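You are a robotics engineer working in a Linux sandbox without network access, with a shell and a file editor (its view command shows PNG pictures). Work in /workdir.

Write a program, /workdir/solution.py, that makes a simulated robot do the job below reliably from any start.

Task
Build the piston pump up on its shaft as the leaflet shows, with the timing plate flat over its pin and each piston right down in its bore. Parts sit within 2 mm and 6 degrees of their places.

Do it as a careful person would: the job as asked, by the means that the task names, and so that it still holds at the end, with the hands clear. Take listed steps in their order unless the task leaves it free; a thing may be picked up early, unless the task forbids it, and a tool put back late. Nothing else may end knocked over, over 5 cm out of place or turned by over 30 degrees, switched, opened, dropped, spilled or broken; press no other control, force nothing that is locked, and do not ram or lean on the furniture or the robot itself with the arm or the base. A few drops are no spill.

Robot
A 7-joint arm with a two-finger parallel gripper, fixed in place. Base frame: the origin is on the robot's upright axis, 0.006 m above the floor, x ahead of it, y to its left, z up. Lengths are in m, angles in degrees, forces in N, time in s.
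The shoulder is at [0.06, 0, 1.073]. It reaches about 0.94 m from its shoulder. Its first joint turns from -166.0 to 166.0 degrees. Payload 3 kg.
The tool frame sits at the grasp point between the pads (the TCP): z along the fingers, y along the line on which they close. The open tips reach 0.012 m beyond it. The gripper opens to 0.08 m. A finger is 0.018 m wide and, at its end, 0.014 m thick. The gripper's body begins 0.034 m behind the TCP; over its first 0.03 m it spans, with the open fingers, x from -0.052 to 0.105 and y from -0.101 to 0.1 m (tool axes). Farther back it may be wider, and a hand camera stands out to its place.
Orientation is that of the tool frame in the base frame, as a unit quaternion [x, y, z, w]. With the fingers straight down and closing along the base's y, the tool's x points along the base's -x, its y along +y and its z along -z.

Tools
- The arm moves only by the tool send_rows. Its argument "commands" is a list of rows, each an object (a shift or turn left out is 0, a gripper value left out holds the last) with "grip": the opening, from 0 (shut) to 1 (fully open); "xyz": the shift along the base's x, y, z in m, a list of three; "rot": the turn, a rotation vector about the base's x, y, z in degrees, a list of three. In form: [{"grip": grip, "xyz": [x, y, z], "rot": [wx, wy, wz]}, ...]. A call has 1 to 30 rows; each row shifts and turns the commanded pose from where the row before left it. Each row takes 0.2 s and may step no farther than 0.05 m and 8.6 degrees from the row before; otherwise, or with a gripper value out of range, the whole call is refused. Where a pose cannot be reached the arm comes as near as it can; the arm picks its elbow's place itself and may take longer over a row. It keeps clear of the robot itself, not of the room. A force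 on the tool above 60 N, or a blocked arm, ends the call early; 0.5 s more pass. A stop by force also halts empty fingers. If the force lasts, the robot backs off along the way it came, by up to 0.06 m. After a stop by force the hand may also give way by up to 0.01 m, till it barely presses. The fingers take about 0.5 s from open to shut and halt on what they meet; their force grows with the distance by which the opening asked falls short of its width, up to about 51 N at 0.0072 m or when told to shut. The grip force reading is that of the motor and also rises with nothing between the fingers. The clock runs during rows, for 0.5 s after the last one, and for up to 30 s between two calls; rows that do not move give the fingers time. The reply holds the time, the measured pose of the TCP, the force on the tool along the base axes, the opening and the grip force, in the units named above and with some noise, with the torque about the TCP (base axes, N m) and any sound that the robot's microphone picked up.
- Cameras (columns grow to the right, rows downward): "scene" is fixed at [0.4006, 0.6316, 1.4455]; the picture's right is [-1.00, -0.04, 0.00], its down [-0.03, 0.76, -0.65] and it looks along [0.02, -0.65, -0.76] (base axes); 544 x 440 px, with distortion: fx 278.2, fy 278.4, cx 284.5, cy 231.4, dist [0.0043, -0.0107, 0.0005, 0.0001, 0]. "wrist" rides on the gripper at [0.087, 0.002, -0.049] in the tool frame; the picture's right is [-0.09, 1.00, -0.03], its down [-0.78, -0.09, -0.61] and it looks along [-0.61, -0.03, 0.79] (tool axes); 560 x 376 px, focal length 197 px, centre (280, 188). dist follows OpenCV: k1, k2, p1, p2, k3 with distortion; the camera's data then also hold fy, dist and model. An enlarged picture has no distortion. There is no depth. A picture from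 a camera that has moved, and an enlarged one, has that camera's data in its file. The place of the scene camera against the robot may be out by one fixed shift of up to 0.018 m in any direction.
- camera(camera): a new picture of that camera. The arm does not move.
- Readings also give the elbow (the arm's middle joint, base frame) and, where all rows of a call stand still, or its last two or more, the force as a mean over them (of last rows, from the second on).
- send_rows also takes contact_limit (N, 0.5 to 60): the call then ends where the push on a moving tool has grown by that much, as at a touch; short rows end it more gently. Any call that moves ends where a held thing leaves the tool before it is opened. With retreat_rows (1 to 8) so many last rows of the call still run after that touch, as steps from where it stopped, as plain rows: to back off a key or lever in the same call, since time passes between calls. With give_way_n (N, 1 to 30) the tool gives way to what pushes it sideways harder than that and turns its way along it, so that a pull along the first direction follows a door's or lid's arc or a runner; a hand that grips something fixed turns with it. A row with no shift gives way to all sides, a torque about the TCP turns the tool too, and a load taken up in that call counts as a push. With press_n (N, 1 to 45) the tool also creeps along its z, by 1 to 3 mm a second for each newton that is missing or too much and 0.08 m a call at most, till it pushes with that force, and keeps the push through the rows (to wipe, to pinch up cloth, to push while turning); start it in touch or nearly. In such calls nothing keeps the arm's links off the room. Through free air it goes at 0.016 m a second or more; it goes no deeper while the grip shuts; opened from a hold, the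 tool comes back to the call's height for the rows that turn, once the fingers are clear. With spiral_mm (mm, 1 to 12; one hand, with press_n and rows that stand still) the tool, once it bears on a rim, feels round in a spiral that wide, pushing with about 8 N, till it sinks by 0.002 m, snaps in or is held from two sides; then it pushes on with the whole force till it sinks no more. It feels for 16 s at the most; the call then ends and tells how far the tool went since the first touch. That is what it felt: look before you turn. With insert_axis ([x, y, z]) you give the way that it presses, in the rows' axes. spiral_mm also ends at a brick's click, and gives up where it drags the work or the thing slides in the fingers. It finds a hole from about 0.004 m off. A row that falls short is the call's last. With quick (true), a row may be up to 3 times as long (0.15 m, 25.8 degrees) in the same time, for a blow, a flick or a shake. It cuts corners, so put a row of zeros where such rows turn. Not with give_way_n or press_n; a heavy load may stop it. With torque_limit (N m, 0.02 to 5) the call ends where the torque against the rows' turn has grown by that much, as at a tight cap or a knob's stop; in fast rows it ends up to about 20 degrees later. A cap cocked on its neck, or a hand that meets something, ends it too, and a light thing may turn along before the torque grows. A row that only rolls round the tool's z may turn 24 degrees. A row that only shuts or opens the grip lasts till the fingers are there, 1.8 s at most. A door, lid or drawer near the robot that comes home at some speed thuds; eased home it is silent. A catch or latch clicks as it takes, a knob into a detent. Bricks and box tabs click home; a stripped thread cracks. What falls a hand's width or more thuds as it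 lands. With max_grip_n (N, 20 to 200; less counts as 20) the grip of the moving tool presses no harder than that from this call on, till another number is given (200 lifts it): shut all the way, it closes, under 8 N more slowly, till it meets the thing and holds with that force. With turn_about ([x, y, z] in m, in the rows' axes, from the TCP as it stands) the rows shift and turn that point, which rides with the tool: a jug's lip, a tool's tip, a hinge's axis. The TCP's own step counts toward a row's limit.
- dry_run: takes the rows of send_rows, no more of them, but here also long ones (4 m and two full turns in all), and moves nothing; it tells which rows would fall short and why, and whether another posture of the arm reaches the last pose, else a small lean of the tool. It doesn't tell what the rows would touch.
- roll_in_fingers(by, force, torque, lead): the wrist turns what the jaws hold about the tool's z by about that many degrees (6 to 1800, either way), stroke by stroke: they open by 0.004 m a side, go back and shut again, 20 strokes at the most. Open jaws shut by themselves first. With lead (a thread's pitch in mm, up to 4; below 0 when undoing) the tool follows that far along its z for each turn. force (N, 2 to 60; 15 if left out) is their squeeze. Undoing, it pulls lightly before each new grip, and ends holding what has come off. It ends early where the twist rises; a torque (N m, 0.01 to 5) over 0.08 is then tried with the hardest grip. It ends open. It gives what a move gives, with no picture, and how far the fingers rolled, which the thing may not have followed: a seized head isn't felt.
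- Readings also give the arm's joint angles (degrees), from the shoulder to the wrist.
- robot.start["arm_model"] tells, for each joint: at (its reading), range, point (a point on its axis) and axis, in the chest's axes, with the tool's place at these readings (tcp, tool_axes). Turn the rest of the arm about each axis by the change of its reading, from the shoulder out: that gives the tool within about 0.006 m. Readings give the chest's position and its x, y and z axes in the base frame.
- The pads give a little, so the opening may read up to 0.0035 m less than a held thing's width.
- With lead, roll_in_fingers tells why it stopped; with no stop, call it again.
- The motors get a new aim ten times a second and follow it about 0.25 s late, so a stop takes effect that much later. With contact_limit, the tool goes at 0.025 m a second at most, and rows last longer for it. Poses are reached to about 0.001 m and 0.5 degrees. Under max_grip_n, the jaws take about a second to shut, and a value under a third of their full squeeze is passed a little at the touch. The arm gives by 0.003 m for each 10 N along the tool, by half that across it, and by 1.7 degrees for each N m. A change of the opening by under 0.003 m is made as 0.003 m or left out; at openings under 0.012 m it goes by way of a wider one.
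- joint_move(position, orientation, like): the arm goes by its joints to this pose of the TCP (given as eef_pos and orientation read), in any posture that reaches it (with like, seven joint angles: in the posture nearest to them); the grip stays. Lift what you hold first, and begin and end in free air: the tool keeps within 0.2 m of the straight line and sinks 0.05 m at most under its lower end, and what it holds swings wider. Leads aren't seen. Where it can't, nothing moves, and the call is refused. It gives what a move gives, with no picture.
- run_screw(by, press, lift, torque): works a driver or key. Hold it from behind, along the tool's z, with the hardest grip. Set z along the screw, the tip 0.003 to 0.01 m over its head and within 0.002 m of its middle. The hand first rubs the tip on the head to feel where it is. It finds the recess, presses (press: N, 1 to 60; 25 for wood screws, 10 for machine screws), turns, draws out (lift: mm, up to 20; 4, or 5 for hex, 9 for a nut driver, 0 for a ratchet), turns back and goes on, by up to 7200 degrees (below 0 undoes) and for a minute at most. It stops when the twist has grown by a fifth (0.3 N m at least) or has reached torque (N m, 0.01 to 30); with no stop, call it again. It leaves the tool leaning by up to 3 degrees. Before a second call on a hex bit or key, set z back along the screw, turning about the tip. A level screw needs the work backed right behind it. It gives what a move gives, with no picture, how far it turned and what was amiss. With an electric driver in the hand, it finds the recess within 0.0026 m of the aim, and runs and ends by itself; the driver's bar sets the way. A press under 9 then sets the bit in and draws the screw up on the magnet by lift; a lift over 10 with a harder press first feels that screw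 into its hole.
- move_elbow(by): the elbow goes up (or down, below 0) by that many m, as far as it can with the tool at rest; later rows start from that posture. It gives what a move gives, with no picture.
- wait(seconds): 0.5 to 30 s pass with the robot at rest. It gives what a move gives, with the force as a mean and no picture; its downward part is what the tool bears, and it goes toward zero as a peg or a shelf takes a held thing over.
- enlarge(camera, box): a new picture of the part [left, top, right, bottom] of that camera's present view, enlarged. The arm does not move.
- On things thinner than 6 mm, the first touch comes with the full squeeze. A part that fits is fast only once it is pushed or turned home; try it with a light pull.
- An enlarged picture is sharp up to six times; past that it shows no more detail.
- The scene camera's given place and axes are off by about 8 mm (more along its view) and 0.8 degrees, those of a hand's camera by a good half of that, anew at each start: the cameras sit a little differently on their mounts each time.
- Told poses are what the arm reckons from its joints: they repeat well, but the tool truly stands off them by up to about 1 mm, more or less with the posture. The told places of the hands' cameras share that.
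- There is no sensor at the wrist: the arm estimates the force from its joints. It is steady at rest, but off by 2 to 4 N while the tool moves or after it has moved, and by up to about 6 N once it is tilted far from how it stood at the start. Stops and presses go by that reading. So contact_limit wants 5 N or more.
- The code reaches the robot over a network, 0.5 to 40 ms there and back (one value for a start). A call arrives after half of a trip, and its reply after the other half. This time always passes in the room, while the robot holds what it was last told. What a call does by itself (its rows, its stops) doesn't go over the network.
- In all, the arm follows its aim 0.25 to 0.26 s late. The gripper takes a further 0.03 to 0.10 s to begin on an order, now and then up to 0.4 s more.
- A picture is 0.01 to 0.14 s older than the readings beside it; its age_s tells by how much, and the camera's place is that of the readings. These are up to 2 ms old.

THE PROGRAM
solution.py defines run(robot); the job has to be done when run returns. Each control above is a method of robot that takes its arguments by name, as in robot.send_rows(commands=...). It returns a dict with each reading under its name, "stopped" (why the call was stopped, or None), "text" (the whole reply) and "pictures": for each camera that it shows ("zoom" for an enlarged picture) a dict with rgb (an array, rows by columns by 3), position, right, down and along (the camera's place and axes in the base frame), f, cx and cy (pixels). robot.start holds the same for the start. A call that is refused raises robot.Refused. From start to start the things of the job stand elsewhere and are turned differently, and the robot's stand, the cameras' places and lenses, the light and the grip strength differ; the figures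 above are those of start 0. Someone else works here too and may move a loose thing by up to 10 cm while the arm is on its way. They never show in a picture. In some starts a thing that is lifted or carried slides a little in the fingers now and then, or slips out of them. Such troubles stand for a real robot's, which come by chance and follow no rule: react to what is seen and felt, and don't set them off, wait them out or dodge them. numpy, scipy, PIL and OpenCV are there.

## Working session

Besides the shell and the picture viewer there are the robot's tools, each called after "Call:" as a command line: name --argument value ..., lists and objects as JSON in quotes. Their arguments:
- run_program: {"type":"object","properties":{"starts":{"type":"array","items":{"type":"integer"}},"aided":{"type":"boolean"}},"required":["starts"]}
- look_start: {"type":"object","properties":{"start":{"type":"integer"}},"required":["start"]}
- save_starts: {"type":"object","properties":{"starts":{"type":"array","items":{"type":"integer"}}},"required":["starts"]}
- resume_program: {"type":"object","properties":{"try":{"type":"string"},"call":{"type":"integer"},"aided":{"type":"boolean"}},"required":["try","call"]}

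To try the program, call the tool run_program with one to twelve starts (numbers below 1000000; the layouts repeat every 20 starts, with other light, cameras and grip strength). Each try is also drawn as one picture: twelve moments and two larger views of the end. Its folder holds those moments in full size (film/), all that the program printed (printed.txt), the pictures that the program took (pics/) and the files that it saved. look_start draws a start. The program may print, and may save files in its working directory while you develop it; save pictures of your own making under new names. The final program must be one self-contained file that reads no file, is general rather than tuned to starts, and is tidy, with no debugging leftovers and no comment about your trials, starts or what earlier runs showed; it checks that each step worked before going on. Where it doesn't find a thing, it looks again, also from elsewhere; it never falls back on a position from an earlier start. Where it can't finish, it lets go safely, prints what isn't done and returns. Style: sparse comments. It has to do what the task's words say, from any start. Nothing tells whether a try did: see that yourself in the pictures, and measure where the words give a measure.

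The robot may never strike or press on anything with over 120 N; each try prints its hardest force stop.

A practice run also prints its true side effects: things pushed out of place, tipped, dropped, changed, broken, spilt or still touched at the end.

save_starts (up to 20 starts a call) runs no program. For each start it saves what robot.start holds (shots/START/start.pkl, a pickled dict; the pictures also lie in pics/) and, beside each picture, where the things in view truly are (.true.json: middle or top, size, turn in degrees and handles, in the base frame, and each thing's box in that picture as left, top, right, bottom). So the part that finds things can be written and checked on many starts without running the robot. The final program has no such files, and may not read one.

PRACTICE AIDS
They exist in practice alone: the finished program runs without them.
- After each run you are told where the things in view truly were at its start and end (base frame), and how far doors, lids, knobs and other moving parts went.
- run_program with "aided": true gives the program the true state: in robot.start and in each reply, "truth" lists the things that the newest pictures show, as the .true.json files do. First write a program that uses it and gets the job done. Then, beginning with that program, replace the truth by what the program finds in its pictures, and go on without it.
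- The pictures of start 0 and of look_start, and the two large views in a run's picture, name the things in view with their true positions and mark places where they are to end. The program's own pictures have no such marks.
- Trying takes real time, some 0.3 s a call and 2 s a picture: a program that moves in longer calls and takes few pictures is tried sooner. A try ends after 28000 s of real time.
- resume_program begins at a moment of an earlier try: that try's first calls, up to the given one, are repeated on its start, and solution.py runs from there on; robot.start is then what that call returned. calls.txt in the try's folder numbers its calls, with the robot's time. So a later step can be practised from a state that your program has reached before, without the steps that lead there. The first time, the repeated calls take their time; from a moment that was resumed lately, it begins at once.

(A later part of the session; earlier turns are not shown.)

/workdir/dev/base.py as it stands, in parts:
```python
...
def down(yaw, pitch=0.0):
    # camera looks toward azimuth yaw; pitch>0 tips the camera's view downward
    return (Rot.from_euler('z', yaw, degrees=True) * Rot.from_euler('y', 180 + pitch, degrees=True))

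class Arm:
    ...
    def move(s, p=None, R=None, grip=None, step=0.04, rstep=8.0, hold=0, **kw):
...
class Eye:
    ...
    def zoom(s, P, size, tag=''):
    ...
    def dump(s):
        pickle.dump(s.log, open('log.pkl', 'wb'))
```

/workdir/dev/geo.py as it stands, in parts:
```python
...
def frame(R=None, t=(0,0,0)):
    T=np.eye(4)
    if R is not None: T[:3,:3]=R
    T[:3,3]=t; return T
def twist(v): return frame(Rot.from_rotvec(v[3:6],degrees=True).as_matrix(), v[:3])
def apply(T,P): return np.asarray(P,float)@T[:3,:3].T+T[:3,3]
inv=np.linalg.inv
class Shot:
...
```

View /workdir/dev/m.png

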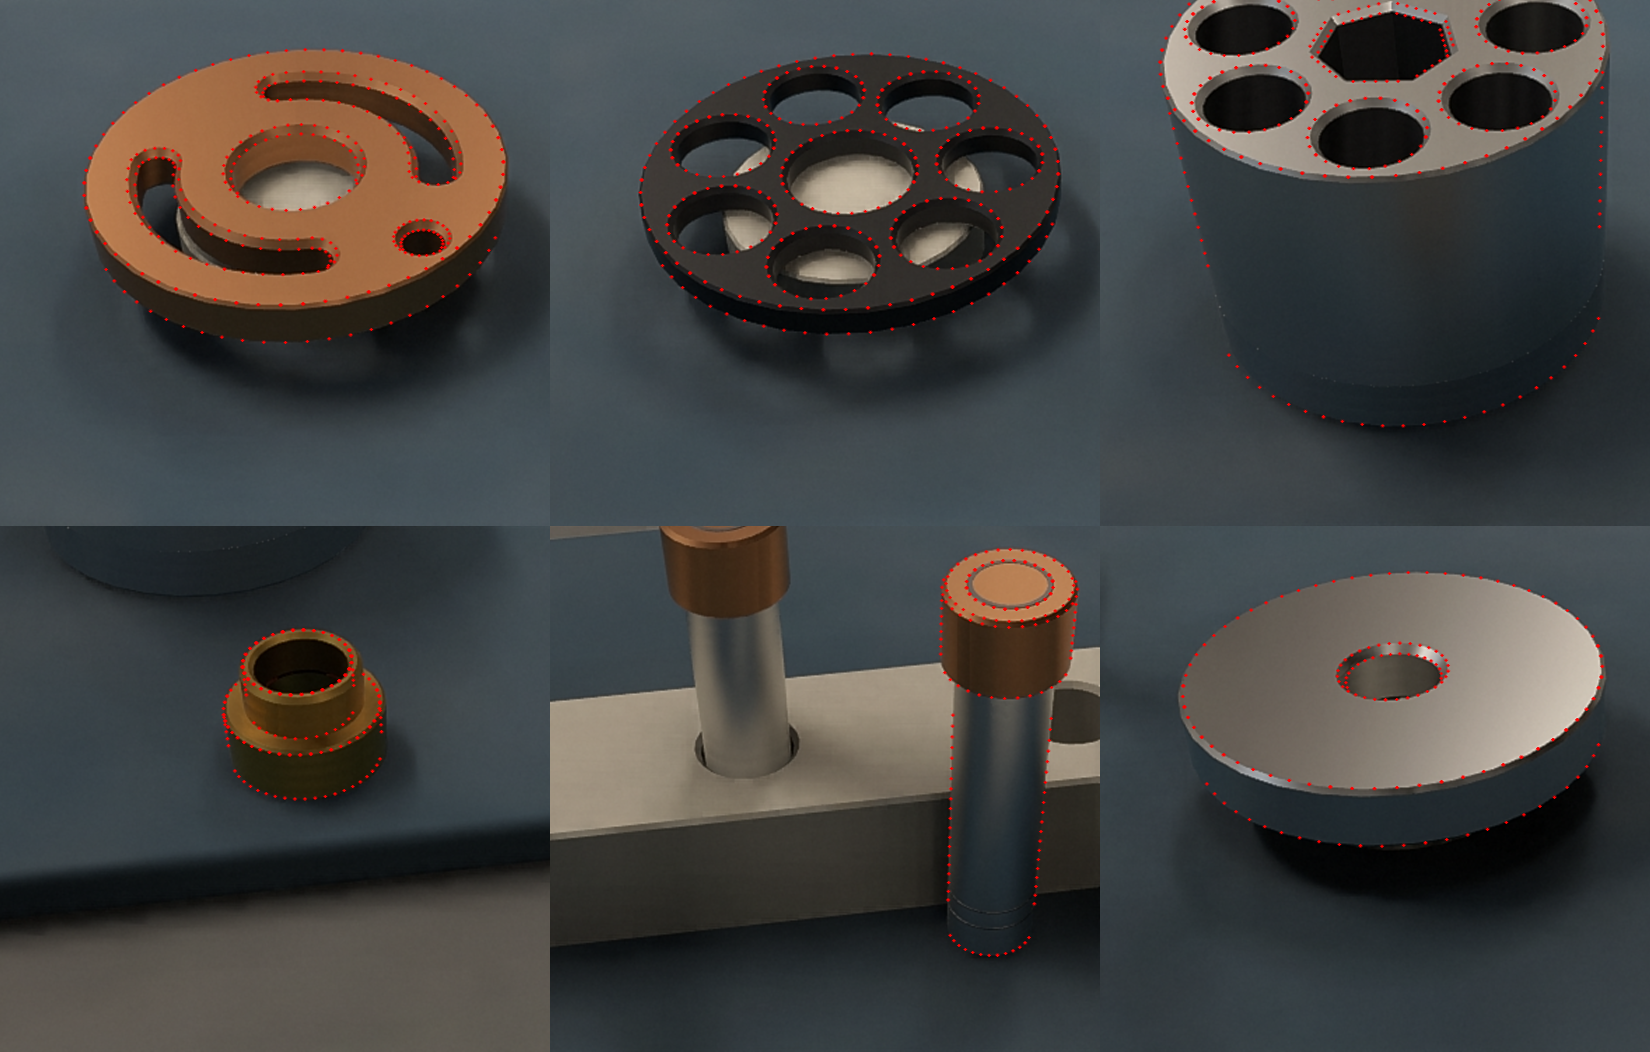

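```bash
cd /workdir && cat > dev/e4.py <<'EOF'
def run(robot):
    a = Arm(robot); e = Eye(a)
    np.set_printoptions(precision=2, suppress=True)
    def err(tag=''):
        print(tag, 't', a.last['time'], 1000*(a.last['eef_pos'] - a.p), (Rot.from_quat(a.last['orientation'])*a.R.inv()).as_rotvec(degrees=True), a.last['wrist_force'], a.last['grip_width'])
    B = np.array([0.6968, 0.3189, 0.7832])
    a.move(B + [0,0,0.12], down(39, 0)); err('arrive')
    a.move(hold=1); err('hold')
    for d in [(0.3,0,0),(0.3,0,0),(0.3,0,0),(-0.3,0,0),(-0.3,0,0),(0,0.3,0),(0,0.3,0),(0,-0.3,0),(0,-1,0),(0,0,1),(0,0,-1),(0,0,-5),(0,0,-5),(0,0,-10),(0,0,20),(20,0,0),(-20,0,0),(0,20,0),(0,-20,0)]:
        a.move(a.p + np.array(d)/1000); err(str(d))
    r = robot.dry_run(commands=[dict(xyz=[0,0,0.05]), dict(xyz=[0.3,0,0]), dict(xyz=[-0.3,0,0])]); print({k:v for k,v in r.items() if k!='truth'})
    r = robot.dry_run(commands=[dict(xyz=[0,0,0.05]), dict(rot=[0,0,100]), dict(rot=[0,0,150])]); print({k:v for k,v in r.items() if k!='truth'})
    r = robot.dry_run(commands=[dict(xyz=[0,0,0.05]), dict(rot=[0,0,100])]); print({k:v for k,v in r.items() if k!='truth'})
    a.move(B + [0,0,0.095], grip=0, hold=2); err('over shaft')
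    a.move(B + [0,0,0.083], step=0.0005, contact_limit=6); print(a.last['text'])
    for i in range(4):
        a.move(a.p + [0,0,0.0007], hold=2); err('up'); print(a.last['eef_pos'], a.last['mean force'])
    a.move(B + [0,0,0.10]); a.move(grip=0.7, hold=2); err()
    a.move(B + [0,0,0.052], step=0.005, contact_limit=6); err()
    a.move(B + [0,0,0.037], step=0.0005, contact_limit=6); print('palm', a.last['eef_pos'], a.last['wrist_force'])
    a.move(B + [0,0,0.12])
    for th in (45, 40, 50):
        R = down(39+90, th); a.move(R=R)
        G = np.array([-0.004, 0, 0.007])
        a.move(B + [0,0,0.09] - R.apply(G), hold=1); err('tilt'); print(a.last['joint angles'])
        a.move(B + [0,0,0.025] - R.apply(G), step=0.003, contact_limit=6); err()
        if not a.last['stopped']: a.move(B + [0,0,0.002] - R.apply(G), step=0.0008, contact_limit=6)
        print('tilt', th, 1000*(a.last['eef_pos'] + R.apply(G) - B), a.last['wrist_force'], a.last['moment'])
        e.zoom(B, 0.1)
        a.move(a.p + [0,0,0.1], step=0.02)
    e.dump()
EOF
cat dev/base.py dev/e4.py > solution.py
python3 - <<'EOF'
exec(open('dev/geo.py').read())
F=twist(np.load('dev/fix1.npy'))
L=pickle.load(open('runs/005_start0/log.pkl','rb'))
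s=Shot(L[1],F); E=frame(Rot.from_quat(s.pic['quat']).as_matrix(),np.array(s.pic['eef'])*1000); C=inv(E)@s.T
print('camera',C[:3,3])
for n,u in [('diamond',(1066,1526)),('tipL',(982,1469)),('tipR',(1151,1453)),('outL',(933,1473)),('outR',(1201,1448)),('topL',(972,1634)),('topR',(1165,1619))]:
    u=(np.array(u)-[762,1238]+.5)*560/762-.5
    d=C[:3,:3]@np.r_[(u-s.c)/s.f,1]; print(n,C[:3,3]+d*(8.75-C[0,3])/d[0])
for n,u in [('topL',(972,1634)),('topR',(1165,1619)),('farL',(1016,1717)),('farR',(1160,1706)),('dia2',(1081,1671))]:
    u=(np.array(u)-[762,1238]+.5)*560/762-.5
    d=C[:3,:3]@np.r_[(u-s.c)/s.f,1]; print(n,C[:3,3]+d*(-6-C[2,3])/d[2])
EOF
```

```text
camera [ 90.52    8.813 -43.795]
diamond [8.75  0.343 2.088]
tipL [ 8.75  -7.714  8.594]
tipR [8.75  8.672 8.717]
outL [  8.75  -12.499   8.627]
outR [ 8.75  13.496  8.782]
topL [ 8.75  -7.721 -6.699]
topR [ 8.75   8.49  -6.775]
topL [ 7.208 -8.032 -6.   ]
topR [ 7.039  8.483 -6.   ]
farL [-10.608  -6.829  -6.   ]
farR [-10.722   7.135  -6.   ]
dia2 [-1.671  0.412 -6.   ]
```

Call:
run_program --starts '[0]' --aided true

```text
start 0: the program ran to its end; ended at 83 s after 53 calls; force stops 0; side effects: none; picture: runs/006_start0/film.png
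truly, at the start (base frame, m): timing plate middle [0.578, 0.42, 0.753], turned -11.0 degrees; piston barrel middle [0.396, 0.44, 0.761], turned -86.0 degrees; retainer guide middle [0.352, 0.391, 0.749], turned 32.0 degrees; retainer plate middle [0.516, 0.495, 0.752], turned -40.0 degrees; thrust plate middle [0.843, 0.007, 0.753], turned -51.0 degrees; slipper piston middle [0.717, 0.171, 0.768], turned -141.0 degrees; slipper piston middle [0.788, 0.172, 0.768], turned -51.0 degrees; slipper piston middle [0.792, 0.136, 0.768], turned -75.0 degrees; slipper piston middle [0.837, 0.07, 0.768], turned 5.0 degrees; slipper piston middle [0.682, 0.123, 0.768], turned -31.0 degrees; slipper piston middle [0.73, 0.076, 0.768], turned -59.0 degrees; slipper piston middle [0.787, 0.055, 0.768], turned -122.0 degrees
truly, at the end (base frame, m): timing plate middle [0.578, 0.42, 0.753], turned -11.0 degrees; piston barrel middle [0.396, 0.44, 0.761], turned -86.0 degrees; retainer guide middle [0.352, 0.391, 0.749], turned 32.0 degrees; retainer plate middle [0.516, 0.495, 0.752], turned -40.0 degrees; thrust plate middle [0.843, 0.007, 0.753], turned -51.0 degrees; slipper piston middle [0.717, 0.171, 0.768], turned -141.0 degrees; slipper piston middle [0.788, 0.172, 0.768], turned -51.0 degrees; slipper piston middle [0.792, 0.136, 0.768], turned -75.0 degrees; slipper piston middle [0.837, 0.07, 0.768], turned 5.0 degrees; slipper piston middle [0.682, 0.123, 0.768], turned -31.0 degrees; slipper piston middle [0.73, 0.076, 0.768], turned -59.0 degrees; slipper piston middle [0.787, 0.055, 0.768], turned -122.0 degrees; port block middle [0.697, 0.318, 0.801], turned -51.0 degrees; piston pump board middle [0.631, 0.264, 0.748], turned -51.0 degrees; leaflet middle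 [0.894, 0.517, 0.867], turned -67.0 degrees
ent: [0.0, -0.03, -0.04]
grip_width: 0.0
grasp_force: 36.9
joint angles: [16.4, 42.6, 12.8, 86.4, -11.4, 52.2, -6.2]
elbow: [0.3172, 0.0951, 1.251]
joints allow a turn about the tool's z of: [150.0, -220.0]
chest position: [0.0001, -0.0001, 1.0728]
chest axes: [[1.0, 0.0, 0.0], [0.0, 1.0, 0.0], [0.0, 0.0, 1.0]]
stopped in row 18: the force on the tool changed by as much as was asked; the commanded pose now lies on the row's line, as far along as the tool got
up t 24.3 [ 0.2  0.1 -0.7] [-0.11 -0.04 -0.  ] [0.1, -0.6, -0.1] 0.0
[0.6975, 0.319, 0.8728] [0.09, -0.64, -0.11]
up t 25.5 [ 0.2  0.1 -0.1] [-0.11 -0.04 -0.  ] [0.7, 0.0, -0.7] 0.0
[0.6975, 0.319, 0.8741] [0.65, 0.02, -0.67]
up t 26.6 [0.  0.1 0.1] [-0.11 -0.04 -0.  ] [-0.6, -0.7, -0.1] 0.0
[0.6973, 0.319, 0.875] [-0.57, -0.69, -0.12]
up t 27.7 [ 0.   0.1 -0.7] [-0.11 -0.04 -0.  ] [-0.6, -0.7, -0.1] 0.0
[0.6973, 0.319, 0.8749] [-0.65, -0.74, -0.08]
 t 30.0 [-0.7 -0.1  0.2] [ 0.15 -0.07 -0.15] [0.0, 0.0, 0.6] 0.0562
 t 32.5 [0.  0.3 0. ] [ 0.04 -0.11 -0.15] [-0.2, -0.1, 0.1] 0.0562
stopped stopped in row 23: the force on the tool changed by as much as was asked; the commanded pose now lies on the row's line, as far along as the tool got
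palm [0.6967, 0.3191, 0.8262] [-0.5, -0.9, 0.9]
tilt t 42.5 [-0.47  0.35  0.32] [-0.5  -0.04 -0.25] [-1.6, -1.6, 2.2] 0.0562
[31.1, 43.6, 6.3, 87.1, -58.3, 63.5, -58.7]
 t 47.4 [-0.17 -0.15 -1.58] [-0.5  -0.04 -0.25] [-1.0, -1.9, 1.9] 0.0562
stopped stopped in row 27: the force on the tool changed by as much as was asked; the commanded pose now lies on the row's line, as far along as the tool got
tilt 45 [0.03 0.15 6.02] [-1.5, -3.3, 2.2] [0.07, 0.05, 0.29]
tilt t 56.7 [-0.8   0.38  0.17] [-0.06 -0.13  0.08] [-1.2, -2.8, 0.9] 0.0562
[28.7, 42.4, 7.6, 88.2, -54.6, 60.2, -61.7]
 t 61.6 [-0.3  -0.32 -1.63] [-0.06 -0.13  0.08] [-1.1, -2.6, 1.2] 0.0562
stopped stopped in row 26: the force on the tool changed by as much as was asked; the commanded pose now lies on the row's line, as far along as the tool got
tilt 40 [-0.1  -0.02  5.97] [-1.7, -1.9, 2.4] [-0.05, 0.01, 0.24]
tilt t 70.8 [-0.44 -0.27 -0.16] [0.01 0.05 0.  ] [-1.6, -3.3, 1.9] 0.0562
[34.1, 44.2, 3.7, 87.1, -61.1, 65.0, -56.2]
 t 75.8 [ 0.06 -0.37 -1.16] [0.01 0.05 0.  ] [-0.5, -2.9, 1.7] 0.0562
stopped stopped in row 28: the force on the tool changed by as much as was asked; the commanded pose now lies on the row's line, as far along as the tool got
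tilt 50 [-0.04  0.53  5.84] [-0.5, -2.2, 1.9] [-0.1, 0.09, 0.2]
```

```bash
cd /workdir && head -32 runs/006_start0/printed.txt | cut -c1-900
```

```text
arrive t 3.1 [ 0.4  1.2 -0.6] [-0.32 -0.11  0.15] [-0.6, -0.1, 0.0] 0.0801
hold t 4.1 [ 0.2  0.1 -0.2] [-0.18 -0.18  0.01] [0.5, -0.1, 0.5] 0.0801
(0.3, 0, 0) t 4.8 [-0.2  0.1 -0.2] [-0.18 -0.18  0.01] [0.5, -0.1, 0.6] 0.0801
(0.3, 0, 0) t 5.5 [-0.5  0.1 -0.2] [-0.18 -0.18  0.01] [0.5, -0.1, 0.6] 0.0801
(0.3, 0, 0) t 6.2 [ 0.4  0.1 -0.2] [-0.18 -0.18  0.01] [-0.6, 0.1, 0.4] 0.0801
(-0.3, 0, 0) t 7.0 [ 0.7  0.1 -0.1] [-0.18 -0.18  0.01] [-0.5, 0.1, 0.4] 0.0801
(-0.3, 0, 0) t 7.7 [ 0.   0.1 -0.3] [-0.18 -0.18  0.01] [0.3, -0.3, 0.1] 0.0801
(0, 0.3, 0) t 8.4 [ 0.  -0.2 -0.3] [-0.18 -0.18  0.01] [0.4, -0.3, 0.1] 0.0801
(0, 0.3, 0) t 9.2 [-0.2  0.8  0. ] [-0.18 -0.18  0.15] [-0.5, 0.1, 0.1] 0.0801
(0, -0.3, 0) t 9.9 [-0.1  1.  -0.1] [-0.18 -0.18  0.01] [-0.4, 0.0, 0.0] 0.0801
(0, -1, 0) t 10.6 [0.  0.6 0.7] [-0.18 -0.18  0.01] [0.6, 0.8, 0.3] 0.0801
(0, 0, 1) t 11.3 [-0.2  0.7 -0.4] [-0.18 -0.18  0.15] [0.4, 0.9, 0.3] 0.0801
(0, 0, -1) t 12.1 [-0.2  0.7  0.6] [-0.18 -0.18  0.01] [0.5, 0.9, 0.3] 0.0801
(0, 0, -5) t 12.8 [0.  0.6 0.5] [-0.18 -0.18  0.01] [-0.3, 0.5, 0.7] 0.0801
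(0, 0, -5) t 13.5 [0.2 0.5 0.2] [-0.18 -0.18  0.15] [0.1, 0.2, 0.1] 0.0801
(0, 0, -10) t 14.2 [-0.2  0.5  0.5] [-0.18 -0.18  0.15] [0.3, 0.1, 0.9] 0.0801
(0, 0, 20) t 15.0 [-0.1  0.3  0.1] [-0.18 -0.18  0.01] [0.2, -0.4, -0.6] 0.0801
(20, 0, 0) t 15.7 [-0.5  0.5  0. ] [-0.18 -0.18  0.15] [0.1, -0.5, 0.4] 0.0801
(-20, 0, 0) t 16.4 [ 0.3 -0.3  0.1] [-0.25 -0.33  0.01] [0.1, 0.3, 0.6] 0.0801
(0, 20, 0) t 17.1 [0.  0.4 0.1] [-0.29 -0.22  0.01] [0.4, 0.4, 1.2] 0.0801
(0, -20, 0) t 17.9 [0.  0.6 0.5] [-0.14 -0.29  0.15] [0.9, 0.3, 0.5] 0.0801
{'stopped': None, 'text': 'would fall short: row 2, 3 (row 2: the arm is stretched; short by 0.201 m and 0.0 degrees; another posture of the arm reaches the last pose)', 'would fall short': 'row 2, 3 (row 2: the arm is stretched; short by 0.201 m and 0.0 degrees; another posture of the arm reaches the last pose)', 'pictures': {}}
{'stopped': None, 'text': 'would fall short: row 3 (row 3: joint 7 at its end (1 is at the shoulder); short by 0.0 m and 22.0 degrees; another posture of the arm reaches the last pose)', 'would fall short': 'row 3 (row 3: joint 7 at its end (1 is at the shoulder); short by 0.0 m and 22.0 degrees; another posture of the arm reaches the last pose)', 'pictures': {}}
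{'stopped': None, 'text': 'every row is in reach', 'every row is in reach': '', 'pictures': {}}
over shaft t 19.0 [ 0.5 -0.1  0.4] [-0.29 -0.22  0.15] [-0.8, 0.7, 0.2] 0.0
stopped stopped in row 18: the force on the tool changed by as much as was asked; the commanded pose now lies on the row's line, as far along as the tool got
time: 23.2
eef_pos: [0.6973, 0.3189, 0.8728]
orientation: [-0.335, 0.942, -0.002, 0.001]
wrist_force: [0.2, -0.6, -0.1]
moment: [0.0, -0.03, -0.04]
grip_width: 0.0
```

```bash
cd /workdir && df -h . | tail -1 && mkdir -p src && cat > src/a_geometry.py <<'EOF'
"""Builds the piston pump up on its shaft, guided by the wrist camera.

Lengths are in mm, angles in degrees, poses are 4 x 4 matrices. A part's frame
lies in the middle of its top face, the port block's in the middle of its port face.
"""
import itertools

import cv2
import numpy as np
from numpy.lib.stride_tricks import sliding_window_view
from numpy.linalg import inv, norm
from scipy.optimize import least_squares
from scipy.spatial.transform import Rotation

BENCH_HEIGHT = 750.0
USUAL_SCALE = 0.965
SEVENTH = 360 / 7


# ---------------------------------------------------------------- geometry

def frame(axes, origin=(0, 0, 0)):
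    pose = np.eye(4)
    pose[:3, :3], pose[:3, 3] = axes, origin
    return pose


def shift(x, y, z):
    return frame(np.eye(3), (x, y, z))


def turn(axes, angles):
    return frame(Rotation.from_euler(axes, angles, degrees=True).as_matrix())


def twist(v):
    return frame(Rotation.from_rotvec(v[3:6], degrees=True).as_matrix(), v[:3])


def nudged(pose, v):
    """The pose shifted, and turned about its own origin, along the outer axes."""
    return frame(twist(v)[:3, :3] @ pose[:3, :3], pose[:3, 3] + v[:3])


def between(a, b):
    """The nudge that takes pose a to pose b."""
    spin = Rotation.from_matrix(b[:3, :3] @ a[:3, :3].T).as_rotvec(degrees=True)
    return np.r_[b[:3, 3] - a[:3, 3], spin]


def apply(pose, points):
    return np.asarray(points, float) @ pose[:3, :3].T + pose[:3, 3]


def raised(pose, by):
    return shift(0, 0, by) @ pose


def polar(r, angle):
    a = np.radians(angle)
    return np.stack([r * np.cos(a), r * np.sin(a)], -1)


def bearing(v):
    return np.degrees(np.arctan2(v[1], v[0]))


def wrap(angle, period=360):
    return (angle + period / 2) % period - period / 2


def lean(pose):
    return np.degrees(np.arccos(np.clip(pose[2, 2], -1, 1)))


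def solid(r, bottom, top, at=(0, 0), half=(0, 0)):
    """An upright prism: a rectangle of the given half sides, grown by r."""
    return np.array([*at, *half, r, bottom, top], float)


def distance(prism, points):
    x, y, a, b, r, bottom, top = prism
    dx, dy = abs(points[..., 0] - x) - a, abs(points[..., 1] - y) - b
    side = np.hypot(np.maximum(dx, 0), np.maximum(dy, 0)) + np.minimum(np.maximum(dx, dy), 0) - r
    end = np.maximum(bottom - points[..., 2], points[..., 2] - top)
    return np.hypot(np.maximum(side, 0), np.maximum(end, 0)) + np.minimum(np.maximum(side, end), 0)


# ---------------------------------------------------------------- shapes

class Shape:
    """Edge samples (point, tangent, side from which it shows) and solids, at nominal size."""

    def __init__(self, *solids):
        self.solids = solids
        self.edges = np.zeros((0, 9))
        self.walls = []

    def ring(self, r, z, at=(0, 0), face=(0, 1), n=32, span=(0, 360)):
        u = polar(1, span[0] + (np.arange(n) + 0.5) / n * (span[1] - span[0]))
        one = np.ones(n)
        rows = np.c_[at + r * u, z * one, -u[:, 1], u[:, 0], 0 * one, face[0] * u, face[1] * one]
        self.edges = np.vstack([self.edges, rows])

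    def line(self, a, b, face, n):
        a, b = np.array(a, float), np.array(b, float)
        rows = [np.r_[p, (b - a) / norm(b - a), face] for p in np.linspace(a, b, n + 2)[1:-1]]
        self.edges = np.vstack([self.edges, rows])

    def polygon(self, sides, r, z, first, at=(0, 0), face=(0, 1), n=4):
        step = 360 / sides
        for a in first + step * np.arange(sides):
            self.line([*(at + polar(r, a)), z], [*(at + polar(r, a + step)), z],
                      [*polar(face[0], a + step / 2), face[1]], n)

    def rim(self, r, chamfer, z=0, **arc):
        self.ring(r - chamfer, z, **arc)
        self.ring(r, z - chamfer, face=(1, 0.8), **arc)

    def hole(self, r, chamfer, z=0, **arc):
        self.ring(r + chamfer, z, **arc)
        self.ring(r, z - chamfer, face=(-1, 0.8), **arc)

    def facing(self, eye):
        rows = [self.edges]
        for r, bottom, top, n in self.walls:
            if norm(eye[:2]) > 2 * r:
                off = np.degrees(np.arccos(r / norm(eye[:2])))
                for xy in polar(r, bearing(eye) + np.array([off, -off])):
                    rows.append(np.linspace([*xy, bottom, 0, 0, 1, *eye], [*xy, top, 0, 0, 1, *eye], n))
        rows = np.vstack(rows)
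        view, side = eye - rows[:, :3], rows[:, 6:]
        seen = (view * side).sum(1) > 0.15 * norm(view, axis=1) * norm(side, axis=1)
        return rows[seen, :3], rows[seen, 3:6]


BORES = polar(19, 90 + SEVENTH * np.arange(7))
PIN = np.array([0, -23.2])
SHAFT_TOP = 81.0
MAT = solid(0, -51, -42.5, (0, -88), (400, 160))


def disc_shape(r, chamfer, height):
    s = Shape(solid(r, -height, 0))
    s.rim(r, chamfer, n=56)
    s.ring(r, 0.3 - height, face=(1, 0), n=40)
    return s


def block_shape():
    s = Shape(solid(6, 39.6, SHAFT_TOP), solid(7.9, 0, 39.6), solid(34, -1, 0),
              solid(14, -27, -0.6, half=(29, 29)), solid(0, -42.5, -25, half=(75, 60)))
    s.ring(33.95, 0, n=96)
    for at in itertools.product((-64, 64), (-49, 49)):
        s.polygon(6, 5.6, -24.6, 0, at, n=3)
    s.ring(1.8, 3.75, PIN, (-1, 0.2), 20)
    s.ring(1.8, 0, PIN, (1, 0.2), 20)
    s.rim(6, 1.5, SHAFT_TOP)
    s.walls.append((5.98, 44, 78, 14))
    s.polygon(7, 8.24, 38.2, -90, face=(1, 0.7))
    s.polygon(7, 8.24, 0, -90, face=(1, 0))
    for u in polar(1, -90 + SEVENTH * np.arange(7)):
        s.line([*8.24 * u, 0], [*8.24 * u, 38], [*u, 0.1], 8)
    return s


def timing_shape():
    s = disc_shape(28.55, 0.45, 6)
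    s.hole(8.62, 0.9)
    s.hole(2.68, 0.9, at=PIN, n=24)
    for first, last in ((-51.7, 51.7), (128.3, 231.7)):
        s.hole(21.55, 0.9, span=(first, last), n=16)
        s.rim(16.45, 0.9, span=(first, last), n=12)
        s.hole(2.55, 0.9, at=polar(19, first), span=(first - 180, first), n=8)
        s.hole(2.55, 0.9, at=polar(19, last), span=(last, last + 180), n=8)
    return s


def barrel_shape():
    s = disc_shape(28, 0.55, 40)
    s.walls.append((27.95, -36, -4, 8))
    s.polygon(7, 9.46, 0, -90)
    s.polygon(7, 8.55, -0.85, -90, face=(-1, 0.8))
    for at in BORES:
        s.hole(6.25, 0.72, at=at, n=20)
    return s


def guide_shape():
    s = Shape(solid(8, -7, 0), solid(11, -14, -7))
    s.rim(8, 0.45)
    s.hole(6.35, 0.55)
    s.rim(11, 0.45, -7, n=40)
    s.ring(8, -7, face=(1, 0))
    s.ring(11, -13.7, face=(1, 0), n=40)
    s.walls += [(11, -13, -8, 4), (8, -6, -1, 4)]
    return s


def retainer_shape():
    s = disc_shape(28.5, 0.42, 4)
    s.hole(8.45, 0.74)
    for at in BORES:
        s.hole(6.5, 0.69, at=at, n=20)
    return s


def piston_shape():
    s = Shape(solid(7.6, -10, 0), solid(6, -54.5, -10))
    s.rim(7.6, 0.45)
    s.ring(4.35, 0, n=16)
    s.ring(4.95, 0, n=16)
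    s.ring(7.6, -9.65, face=(1, 0))
    s.ring(5.98, -53.2, face=(1, 0))
    s.walls += [(7.58, -9, -1, 6), (5.98, -52, -12, 24)]
    return s


def thrust_shape():
    s = disc_shape(28.5, 0.72, 8)
    s.hole(6.38, 1.0)
    return s


def hand_shape(opening):
    fingers = [solid(0, bottom, top, (0, side * (opening / 2 + y)), half) for side in (-1, 1)
               for bottom, top, y, half in ((-7, 11.7, 7, (8.7, 7)), (-20, -7, 15, (9.5, 7)),
                                            (-35, -20, 17, (11, 10)))]
    return Shape(*fingers, solid(0, -45, -35, half=(17, 101)), solid(0, -105, -45, half=(22, 103)),
                 solid(0, -82, -39, (-40, 0), (12, 15)), solid(0, -78, -38, (85, 0), (21, 22)),
                 solid(0, -200, -95, half=(45, 45)))


class Body:
    """A shape at a pose; `support` is the share of its edges that a picture showed."""

    def __init__(self, shape, pose, scale=1.0, support=0.0):
        self.shape, self.pose, self.scale, self.support = shape, pose, scale, support

    @property
    def place(self):
        return self.pose[:3, 3]

    def at(self, pose, support=0.0):
        return Body(self.shape, pose, self.scale, support)

    def point(self, *local):
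        return apply(self.pose, np.array(local) * self.scale)

    def local(self, points):
        return apply(inv(self.pose), points) / self.scale

    def distance(self, points):
        local = self.local(points)
        return self.scale * np.min([distance(s, local) for s in self.shape.solids], 0)

    def hides(self, points, eye):
        start = self.local(points)
        rays = self.local(eye) - start
        rays = start + np.linspace(0.08, 0.9, 28)[:, None, None] ** 2 * rays
        return np.any([(distance(s, start) > 0.4) & (distance(s, rays).min(0) < 0.3)
                       for s in self.shape.solids], 0)

    def outline(self, eye, others=()):
        """The edge samples that show from `eye`, as pairs of nearby points in the shape's frame."""
        points, tangents = self.shape.facing(self.local(eye))
        seen = np.ones(len(points), bool)
        for body in ([self] if len(self.shape.solids) > 1 else []) + list(others):
            seen &= ~body.hides(apply(self.pose, points * self.scale), eye)
        return np.stack([points, points + 0.1 * tangents])[:, seen]


class Part:
    """top: its top face over the port face once fitted. period: its symmetry, 0 if round.
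    bite: how far the fingertips reach below its top. entry: the height at which it meets the pump.
    gap: how far over its seat it may be let go. tilts: of the hand, the preferred one first."""

    def __init__(self, name, shape, width, height, top, period, bite, entry, gap, tilts):
        self.name, self.shape, self.width, self.height, self.top = name, shape, width, height, top
        self.period, self.bite, self.entry, self.gap, self.tilts = period, bite, entry, gap, tilts


UPRIGHT_FIRST = (0, 15, -15, 30, -30, 45, -45)
BLOCK = block_shape()
# The shaft is longer than the fingers: for the timing plate it has to pass beside the palm.
TIMING = Part("timing plate", timing_shape(), 57, 6, 6, 360, 8.5, SHAFT_TOP, 4, (45, 40, 50))
BARREL = Part("barrel", barrel_shape(), 56, 40, 46, SEVENTH, 10.5, SHAFT_TOP, 3, (0, 45))
GUIDE = Part("retainer guide", guide_shape(), 22, 14, 60, 0, 12.4, SHAFT_TOP, 3, UPRIGHT_FIRST)
RETAINER = Part("retainer plate", retainer_shape(), 57, 4, 57, SEVENTH, 9, SHAFT_TOP, 2, UPRIGHT_FIRST)
PISTON = Part("piston", piston_shape(), 15.2, 54.5, 67, 0, 11.5, 67, 14, UPRIGHT_FIRST)
THRUST = Part("thrust plate", thrust_shape(), 57, 8, 75, 0, 12, SHAFT_TOP, 2, UPRIGHT_FIRST)
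PARTS = {part.shape: part for part in (TIMING, BARREL, GUIDE, RETAINER, PISTON, THRUST)}


EOF
cat > src/b_vision.py <<'EOF'
# ---------------------------------------------------------------- vision

RESTING = (8, 8, 2, 0.02, 0.02, 10)
FREE = (4, 4, 4, 5, 5, 5)


def camera_pose(picture):
    axes = np.array([picture["right"], picture["down"], picture["along"]]).T
    return frame(Rotation.from_matrix(axes).as_matrix(), 1000 * np.array(picture["position"]))


def edge_field(image):
    """Edge strength (0 to 1) and doubled direction as complex numbers, blind to polarity."""
    gx = cv2.Sobel(image, cv2.CV_32F, 1, 0, scale=0.125)
    gy = cv2.Sobel(image, cv2.CV_32F, 0, 1, scale=0.125)
    power = (gx * gx + gy * gy).mean(2)
    floor = max(1.0, 8 * float(np.median(power))) + 0.5 * cv2.GaussianBlur(power, (0, 0), 2)
    parts = np.dstack([(gx * gx - gy * gy).mean(2), (2 * gx * gy).mean(2)]) / (power + floor)[..., None]
    return cv2.GaussianBlur(parts, (0, 0), 0.7).view(np.complex64)[..., 0]


def peaks(score, least, spacing):
    top = cv2.dilate(score, np.ones((2 * spacing + 1,) * 2, np.uint8))
    rows, cols = np.nonzero((score >= top) & (score > least))
    return sorted(zip(rows, cols), key=lambda cell: -score[cell])


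def warmth(rgb):
    return (rgb[..., 0] - rgb[..., 2]) / (rgb.sum(-1) + 30)


class Shot:
    """A picture with its camera. `fix` corrects the camera's told pose."""

    def __init__(self, picture, fix):
        self.rgb = picture["rgb"].astype(np.float32)
        self.image = cv2.GaussianBlur(20 * np.sqrt(self.rgb + 16), (0, 0), 0.7)
        self.size = np.array(self.rgb.shape[1::-1])
        self.f, self.centre = picture["f"], np.array([picture["cx"], picture["cy"]]) - 0.5
        self.told = camera_pose(picture)
        self.pose = self.told @ fix
        self.grain = max(1.5, 2.5 * float(np.median(abs(np.diff(self.image, axis=1)))))
        self.fields = {}

    @property
    def eye(self):
        return self.pose[:3, 3]

    def pixels(self, seen):
        return self.centre + self.f * seen[..., :2] / np.maximum(seen[..., 2:], 1)

    def project(self, points):
        return self.pixels(apply(inv(self.pose), points))

    def shows(self, pixels, margin=4):
        return ((pixels > margin) & (pixels < self.size - 1 - margin)).all(-1)

    def ray(self, pixel):
        ray = self.pose[:3, :3] @ np.r_[(pixel - self.centre) / self.f, 1]
        return ray / norm(ray)

    def at_height(self, point, z):
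        return self.eye + (point - self.eye) * (z - self.eye[2]) / (point[2] - self.eye[2])

    def sample(self, image, pixels):
        return cv2.remap(image, pixels.astype(np.float32), None, cv2.INTER_LINEAR,
                         borderMode=cv2.BORDER_REPLICATE)

    def from_above(self, image, middle, half, step):
        """The image laid out on the level plane through `middle`: values, places, validity."""
        x, y = np.meshgrid(*[np.arange(-half, half, step)] * 2)
        places = middle + np.dstack([x, y, 0 * x])
        pixels = self.project(places)
        return self.sample(image, pixels), places, self.shows(pixels)

    def field(self, shrink, pad):
        if (shrink, pad) not in self.fields:
            small = cv2.resize(self.image, None, fx=1 / shrink, fy=1 / shrink, interpolation=cv2.INTER_AREA)
            self.fields[shrink, pad] = sliding_window_view(np.pad(edge_field(small), (pad, pad + 1)),
                                                           (2 * pad + 1,) * 2)
        return self.fields[shrink, pad]

    def marks(self, pixels, normals, reach):
        """Offsets and strengths (0 to 1) of the strongest edges along each normal."""
        offsets = np.arange(-reach - 1, reach + 1.01, 0.5)
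        across = pixels[:, None] + offsets[:, None] * normals[:, None]
        along = (normals[:, ::-1] * [1, -1])[:, None]
        profile = np.mean([self.sample(self.image, across + k * along) for k in range(-2, 3)], 0)
        slope = norm(profile[:, 2:] - profile[:, :-2], axis=2) / np.sqrt(3)
        a, b, c = slope[:, :-2], slope[:, 1:-1], slope[:, 2:]
        peak = (b > a) & (b >= c)
        where = offsets[2:-2] + 0.25 * peak * (a - c) / np.minimum(a - 2 * b + c, -1e-6)
        strength = peak * b ** 2 / (b ** 2 + self.grain ** 2)
        best = np.argsort(-strength, 1)[:, :6]
        return np.take_along_axis(where, best, 1), np.take_along_axis(strength, best, 1)


def normals_of(pairs):
    tangents = pairs[1] - pairs[0]
    return tangents[:, ::-1] * [1, -1] / (norm(tangents, axis=1, keepdims=True) + 1e-12)


def snap(views, spread, widths):
    """Finds the parameters that lay model edges on the pictures' edges.

    views: (shot, outline, function from parameters to the shape's matrix in the camera).
    spread: how far each parameter is expected from 0. Returns them and the edges' support.
    """
    x = np.zeros(len(spread))
    stiffness = 1 / np.square(spread)
    for width in widths:
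        found = []
        for shot, outline, placed in views:
            pairs = shot.pixels(apply(placed(x), outline))
            inside = shot.shows(pairs[0])
            if inside.sum() < 12:
                return x, 0.0
            points, pixels, normals = outline[0, inside], pairs[0, inside], normals_of(pairs)[inside]
            slopes = [((shot.pixels(apply(placed(x + 1e-3 * e), points)) - pixels) * normals).sum(1) / 1e-3
                      for e in np.eye(len(x))]
            found.append((np.transpose(slopes), *shot.marks(pixels, normals, np.ceil(2.5 * width + 1))))
        slopes, offsets, strengths = (np.vstack(column) for column in zip(*found))
        step = np.zeros(len(x))
        for _ in range(10):
            likely = strengths * np.exp(-0.5 * ((offsets - (slopes @ step)[:, None]) / width) ** 2)
            weights = likely / (likely.sum(1, keepdims=True) + 0.15)
            step = np.linalg.solve(slopes.T @ (slopes * weights.sum(1)[:, None]) + np.diag(stiffness),
                                   slopes.T @ (weights * offsets).sum(1) - stiffness * x)
        x = x + step
    return x, float(likely.max(1).mean())


def refine(shot, body, spread, others=(), widths=(2.5, 1.5, 1, 1)):
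    to_camera, size = inv(shot.pose), frame(body.scale * np.eye(3))
    view = (shot, body.outline(shot.eye, others), lambda x: to_camera @ nudged(body.pose, x) @ size)
    x, support = snap([view], spread, widths)
    return body.at(nudged(body.pose, x), support)


def locate(shot, guesses, reach, spread=RESTING, others=(), keep=3):
    """Slides each guessed body up to `reach` over the picture and refines the best matches."""
    per_mm = shot.f / max(apply(inv(shot.pose), guesses[0].place)[2], 40)
    shrink = max(1, int(round(0.45 * per_mm)))
    pad = int(np.ceil(reach * per_mm / shrink))
    windows = shot.field(shrink, pad)
    matches = []
    for body in guesses:
        pairs = shot.project(apply(body.pose, body.scale * body.outline(shot.eye, others)))
        inside = shot.shows(pairs[0])
        if inside.sum() < max(20, 0.6 * len(inside)):
            continue
        cols, rows = np.round((pairs[0, inside] + 0.5) / shrink - 0.5).astype(int).T
        directions = (normals_of(pairs)[inside] @ [1, -1j]) ** 2
        score = np.tensordot(directions.astype(np.complex64), windows[rows, cols], 1).real / len(rows)
        cell = np.unravel_index(score.argmax(), score.shape)
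        ray = shot.ray(shot.project(body.place) + shrink * (np.array(cell[::-1]) - pad))
        place = shot.eye + ray * norm(body.place - shot.eye)
        if spread[2] < spread[0]:
            place = shot.at_height(place, body.place[2])
        matches.append((score[cell], body.at(frame(body.pose[:3, :3], place))))
    matches.sort(key=lambda match: -match[0])
    widths = np.geomspace(1.2 * shrink + 0.5, 1, 4).tolist() + [1]
    return max((refine(shot, body, spread, others, widths) for _, body in matches[:keep]),
               key=lambda body: body.support, default=guesses[0].at(guesses[0].pose))


def spun(body, period, step=6):
    return [body.at(body.pose @ turn("z", a)) for a in np.arange(0, period or 1, step)]


def ring_kernel(inner, outer, size):
    r = np.hypot(*np.mgrid[-size:size + 1, -size:size + 1])
    ring = ((r >= inner) & (r <= outer)).astype(np.float32)
    return ring / ring.sum()


def green_rings(shot, middle):
    """Places that look like the port block: green round a grey face, dark further out."""
    rgb, places, valid = shot.from_above(shot.rgb, middle, 450, 3)
    green = valid * (rgb[..., 1] - np.maximum(rgb[..., 0], rgb[..., 2])) / (rgb.sum(2) + 30)
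    face, body, around = (cv2.filter2D(green, -1, ring_kernel(a, b, 24)) for a, b in ((0, 9), (12, 14), (21, 24)))
    return [places[cell] for cell in peaks(body - np.maximum(face, around), 0.015, 15)]


def round_spots(shot, middle, half, radius):
    """Places of level circles of about this radius at the height of `middle`."""
    step = 1.2
    soft = cv2.GaussianBlur(shot.image, (0, 0), max(0.3, 0.5 * step * shot.f / norm(middle - shot.eye)))
    image, places, valid = shot.from_above(soft, middle, half, step)
    field = edge_field(image) * valid
    size = int(radius / step) + 2
    y, x = np.mgrid[-size:size + 1, -size:size + 1]
    ring, angle = ring_kernel(radius / step - 0.6, radius / step + 0.6, size), 2 * np.arctan2(y, x)
    score = (cv2.filter2D(field.real.copy(), -1, ring * np.cos(angle))
             + cv2.filter2D(field.imag.copy(), -1, ring * np.sin(angle)))
    return [places[cell] for cell in peaks(score, 0.2, 12)[:6]]


def warm_spots(shot, middle, half):
    """Places of small copper or brass patches, as seen on the plane through `middle`."""
    rgb, places, valid = shot.from_above(shot.rgb, middle, half, 1.0)
    warm = valid * np.clip((warmth(rgb) - 0.1) / 0.1, 0, 1)
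    score = cv2.GaussianBlur(warm, (0, 0), 6) - cv2.GaussianBlur(warm, (0, 0), 20)
    return [places[cell] for cell in peaks(score, 0.12, 7)[:20]]


EOF
cat > src/c_robot.py <<'EOF'
# ---------------------------------------------------------------- arm and camera

SHOULDER = np.array([60, 0, 1073.0])
FINGERS_DOWN = turn("y", 180)


class Trouble(Exception):
    """A step did not work out."""


def hand_pose(place, yaw, tilt=0.0, roll=0.0):
    """The camera looks toward `yaw`; a positive tilt raises the camera's side of the hand."""
    return shift(*place) @ turn("ZXY", [yaw, roll, tilt]) @ FINGERS_DOWN


def hand_values(pose):
    """Place, yaw, tilt and roll, with the yaw unwound to suit the last joint's range."""
    yaw, roll, tilt = Rotation.from_matrix((pose @ FINGERS_DOWN)[:3, :3]).as_euler("ZXY", degrees=True)
    middle = bearing(pose[:3, 3] - SHOULDER) + 45
    return np.r_[pose[:3, 3], middle + wrap(yaw - middle), tilt, roll]


def strain(pose):
    """Roughly how near a pose takes the arm to its limits; over 100 is out of reach."""
    wrist = apply(pose, [0, 0, -207]) - SHOULDER
    outward = wrist - pose[:3, 2] * (wrist @ pose[:3, 2])
    stretch = norm(wrist - 88 * outward / norm(outward))
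    wound = abs(hand_values(pose)[3] - bearing(pose[:3, 3] - SHOULDER) - 45)
    return (max(0, stretch - 670) / 3.6) ** 2 + (max(0, wound - 120) / 3.6) ** 2 + wound / 100


class Arm:
    def __init__(self, robot):
        self.robot, self.reading = robot, robot.start
        self.aim, self.readings = self.pose, 1

    @property
    def pose(self):
        return frame(Rotation.from_quat(self.reading["orientation"]).as_matrix(),
                     1000 * np.array(self.reading["eef_pos"]))

    @property
    def opening(self):
        return 1000 * self.reading["grip_width"]

    def route(self, goals, step, swing):
        poses = [self.aim]
        for goal in goals:
            a, b = hand_values(poses[-1]), hand_values(goal)
            count = int(max(norm((b - a)[:3]) / step, norm((b - a)[3:]) / swing)) + 1
            poses += [hand_pose(v[:3], *v[3:]) for v in np.linspace(a, b, count + 1)[1:]]
        return poses

    @staticmethod
    def rows(poses):
        steps = [between(a, b) for a, b in zip(poses, poses[1:])]
        return [{"xyz": (v[:3] / 1000).tolist(), "rot": v[3:].tolist()} for v in steps]

    def reaches(self, *goals):
        try:
            return "would fall short" not in self.robot.dry_run(commands=self.rows(self.route(goals, 250, 45)))
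        except self.robot.Refused:
            return False

    def go(self, *goals, step=40.0, opening=None, touch=None):
        """Moves through the goals. With `touch` (N), returns False where a contact ended the move."""
        poses = self.route(goals, step, 7.5)
        poses += [] if touch else [poses[-1]] * 2
        limits = {"contact_limit": touch} if touch else {}
        for first in range(0, len(poses) - 1, 30):
            leg = poses[first:first + 31]
            rows = self.rows(leg)
            if opening is not None:
                rows[0]["grip"] = float(np.clip(opening / 80, 0, 1))
            self.reading = self.robot.send_rows(commands=rows, **limits)
            if touch and "changed by as much" in (self.reading["stopped"] or ""):
                way = between(leg[0], leg[-1])
                share = (self.pose - leg[0])[:3, 3] @ way[:3] / max(way[:3] @ way[:3], 1e-6)
                self.aim = nudged(leg[0], np.clip(share, 0, 1) * way)
                return False
            miss = between(leg[-1], self.pose)
            if self.reading["stopped"] or norm(miss[:3]) > 5 or norm(miss[3:]) > 2:
                self.aim, self.readings = self.pose, 1
                raise Trouble(self.reading["stopped"] or "the arm fell short of its goal")
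            # The commanded pose isn't told: it is the mean of what the arm settles at in free air.
            self.readings += not touch
            self.aim = leg[-1] if touch else nudged(leg[-1], miss / min(self.readings, 12))
        return True

    def grip(self, opening):
        rows = [{"grip": float(np.clip(opening / 80, 0, 1))}, {"xyz": [0, 0, 0]}, {"xyz": [0, 0, 0]}]
        self.reading = self.robot.send_rows(commands=rows)


class Eye:
    def __init__(self, robot, arm):
        self.robot, self.arm = robot, arm
        self.lens = robot.start["pictures"]["wrist"]
        self.fix = np.eye(4)
        self.mount, self.readings = inv(arm.pose) @ camera_pose(self.lens), 1

    def tool_pose(self, shot):
        return shot.told @ inv(self.mount)

    def shot(self, picture):
        shot = Shot(picture, self.fix)
        self.readings += 1
        self.mount = nudged(self.mount, between(self.mount, inv(self.arm.pose) @ shot.told) / self.readings)
        return shot

    def wide(self):
        return self.shot(self.robot.camera(camera="wrist")["pictures"]["wrist"])

    def zoom(self, points, margin):
        """The most enlarged picture that shows the points with a margin round them."""
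        around = np.reshape(points, (-1, 1, 3)) + margin * np.vstack([np.eye(3), -np.eye(3)])
        seen = apply(inv(self.arm.pose @ self.mount @ self.fix), around.reshape(-1, 3))
        size = np.array(self.lens["rgb"].shape[1::-1])
        pixels = [self.lens["cx"], self.lens["cy"]] + self.lens["f"] * seen[:, :2] / np.maximum(seen[:, 2:], 1)
        low, high = np.clip(pixels.min(0), 0, size), np.clip(pixels.max(0), 0, size)
        half = size / 2 * max(((high - low) / size).max(), 1 / 6)
        middle = np.clip((low + high) / 2, half, size - half)
        box = np.r_[middle - half, middle + half].tolist()
        return self.shot(self.robot.enlarge(camera="wrist", box=box)["pictures"]["zoom"])

    def close_up(self, body, margin):
        return self.zoom(apply(body.pose, body.scale * body.shape.edges[:, :3]), margin)


EOF
cat > src/d_bench.py <<'EOF'
# ---------------------------------------------------------------- the bench

class Bench:
    """What is known of the port block, the fitted parts and the loose ones."""

    def __init__(self, arm, eye):
        self.arm, self.eye = arm, eye
        self.block, self.fitted, self.loose = None, [], []

    @property
    def scale(self):
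        return self.block.scale

    def level(self, z):
        return self.block.point(0, 0, z)[2]

    def overhead(self, pose):
        return raised(pose, max(0, self.level(SHAFT_TOP) + 85 - pose[2, 3]))

    def travel(self, goal, opening=None):
        self.arm.go(self.overhead(self.arm.aim), self.overhead(goal), goal, opening=opening)

    def find_block(self):
        for yaw, radius in itertools.product((25, -25, 75, -75), (430, 520)):
            try:
                self.arm.go(hand_pose([*(SHOULDER[:2] + polar(radius, yaw)), 1100], yaw, 5), opening=80)
            except Trouble:
                continue
            for place in green_rings(self.eye.wide(), np.r_[polar(620, yaw), BENCH_HEIGHT + 40])[:3]:
                guess = Body(BLOCK, shift(*place), USUAL_SCALE)
                self.block = locate(self.eye.zoom(place, 105), spun(guess, 360, 5), 25,
                                    (30, 30, 15, 0.5, 0.5, 5))
                if self.block.support > 0.45:
                    return
        self.block = None
        raise Trouble("the port block was not found")

    def face_pin(self, shot):
        """The block looks much alike from its back: the dark pin tells its front."""
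        def brightness(body):
            return np.median(shot.sample(shot.rgb, shot.project([[body.point(*PIN, z) for z in (1, 2, 3)]])))
        self.block = min(spun(self.block, 360, 180), key=brightness)

    def calibrate(self):
        """Views the block from all round to find its pose, its size and how the camera really sits."""
        shots, sightings = [], []
        ahead = bearing(self.block.place - SHOULDER)
        for yaw, tilt, back, height in ((0, 0, 20, 190), (-70, 0, 0, 140), (10, 0, -25, 135), (75, 0, 20, 140),
                                        (100, 35, 0, 135), (165, 20, 0, 140), (165, 0, 10, 165)):
            place = self.block.place + np.r_[polar(-back, ahead + yaw), height]
            goal = hand_pose(place, ahead + yaw, tilt)
            if strain(goal) > 100 or not self.arm.reaches(goal):
                continue
            self.arm.go(goal)
            shot = self.eye.close_up(self.block, 10)
            guesses = [self.block.at(raised(self.block.pose, dz)) for dz in range(-16, 17, 4)]
            seen = locate(shot, guesses, 30, (10, 10, 10, 1, 1, 2))
            if seen.support > 0.45:
                if not shots:
                    self.block = seen
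                    self.face_pin(shot)
                    seen = self.block
                shots.append(shot)
                sightings.append(inv(shot.pose) @ seen.pose)
        if len(shots) < 4:
            raise Trouble("the port block could not be measured")
        self.adjust(shots, sightings)

    def adjust(self, shots, sightings):
        start = shift(*self.block.place) @ turn("z", bearing(self.block.pose[:, 0]))
        size, points = self.scale, BLOCK.edges[::5, :3]

        def block_of(x):
            return Body(BLOCK, nudged(start, np.r_[x[6:9], 0, 0, x[9]]), size * (1 + x[10] / 100))

        def in_camera(shot, x):
            block = block_of(x)
            return inv(shot.told @ twist(x)) @ block.pose @ frame(block.scale * np.eye(3))

        def misses(x):
            return np.ravel([shot.pixels(apply(in_camera(shot, x), points)) - shot.pixels(apply(seen, size * points))
                             for shot, seen in zip(shots, sightings)])

        rough = least_squares(misses, np.zeros(11), loss="soft_l1").x
        views = [(shot, block_of(rough).outline((shot.told @ twist(rough))[:3, 3]),
                  lambda x, shot=shot: in_camera(shot, rough + x)) for shot in shots]
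        fine, support = snap(views, [3] * 11, (2, 1.5, 1, 1))
        if support < 0.35:
            raise Trouble("the views of the port block do not agree")
        self.block, self.eye.fix = block_of(rough + fine), twist(rough + fine)

    def upright(self, part, shot, spot, floor):
        place = shot.at_height(spot, self.level(MAT[-1] + floor + part.height))
        return Body(part.shape, shift(*place), self.scale)

    def detect(self, shot, middle, half):
        """The loose parts that one picture shows."""
        found = []
        for height in (5, 14, 40):
            for spot in round_spots(shot, np.r_[middle[:2], self.level(MAT[-1] + height)], half, 28 * self.scale):
                for part in (BARREL,) if height > 20 else (TIMING, RETAINER, THRUST):
                    guess = self.upright(part, shot, spot, 8 if height == 14 else 0)
                    found.append(locate(shot, spun(guess, part.period), 3, keep=2))
        for spot in warm_spots(shot, np.r_[middle[:2], self.level(MAT[-1] + 25)], half):
            for part in (PISTON, GUIDE):
                found.append(locate(shot, [self.upright(part, shot, spot, 0)], 8, keep=1))
        return found

    def scan(self, middle, half):
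        corners = [middle + self.block.pose[:3, :3] @ [x, y, z]
                   for x in (-half[0], half[0]) for y in (-half[1], half[1]) for z in (0, 55)]
        shot = self.eye.zoom(corners, 0)
        self.loose += self.detect(shot, middle, 1.3 * norm(half))

    def survey(self):
        yaw = bearing(self.block.pose[:, 1])
        for x in (300, 100, -100, -300):
            self.travel(hand_pose(self.block.point(0.85 * x, -130, 175), yaw, 10))
            for y in (-175, 0):
                self.scan(self.block.point(x, y, MAT[-1]), (135, 110))


EOF
cat > dev/rec.py <<'EOF'


# ---- development recorder
import pickle as _pk, time as _tm, traceback as _tb
class _Rec:
    def __init__(s, robot):
        s._r = robot; s.start = robot.start; s.Refused = robot.Refused; s.log = [('start', {}, s._slim(robot.start))]
    def _slim(s, rep):
        rep = dict(rep); rep['pictures'] = {k: {a: b for a, b in p.items() if a != 'rgb'} for k, p in rep.get('pictures', {}).items()}
        return rep
    def __getattr__(s, name):
        def call(**kw):
            try: rep = getattr(s._r, name)(**kw)
            except s._r.Refused as e:
                s.log.append((name, kw, str(e))); raise
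            s.log.append((name, kw, s._slim(rep))); return rep
        return call
_run = run
def run(robot):
    r = _Rec(robot)
    try: _run(r)
    finally: _pk.dump(r.log, open('rec.pkl', 'wb'))
EOF
cat > dev/t1.py <<'EOF'
def run(robot):
    np.set_printoptions(precision=2, suppress=True)
    arm = Arm(robot); eye = Eye(robot, arm); b = Bench(arm, eye)
    b.find_block(); print('found', b.block.place, round(b.block.support,2))
    b.calibrate(); print('block', b.block.place, round(bearing(b.block.pose[:,0]),2), round(b.scale,4), between(np.eye(4), eye.fix))
    b.survey()
EOF
cat src/[a-d]_*.py dev/t1.py dev/rec.py > solution.py
```

```text
/dev/vda        252G  1.5G   80G   2% /
```

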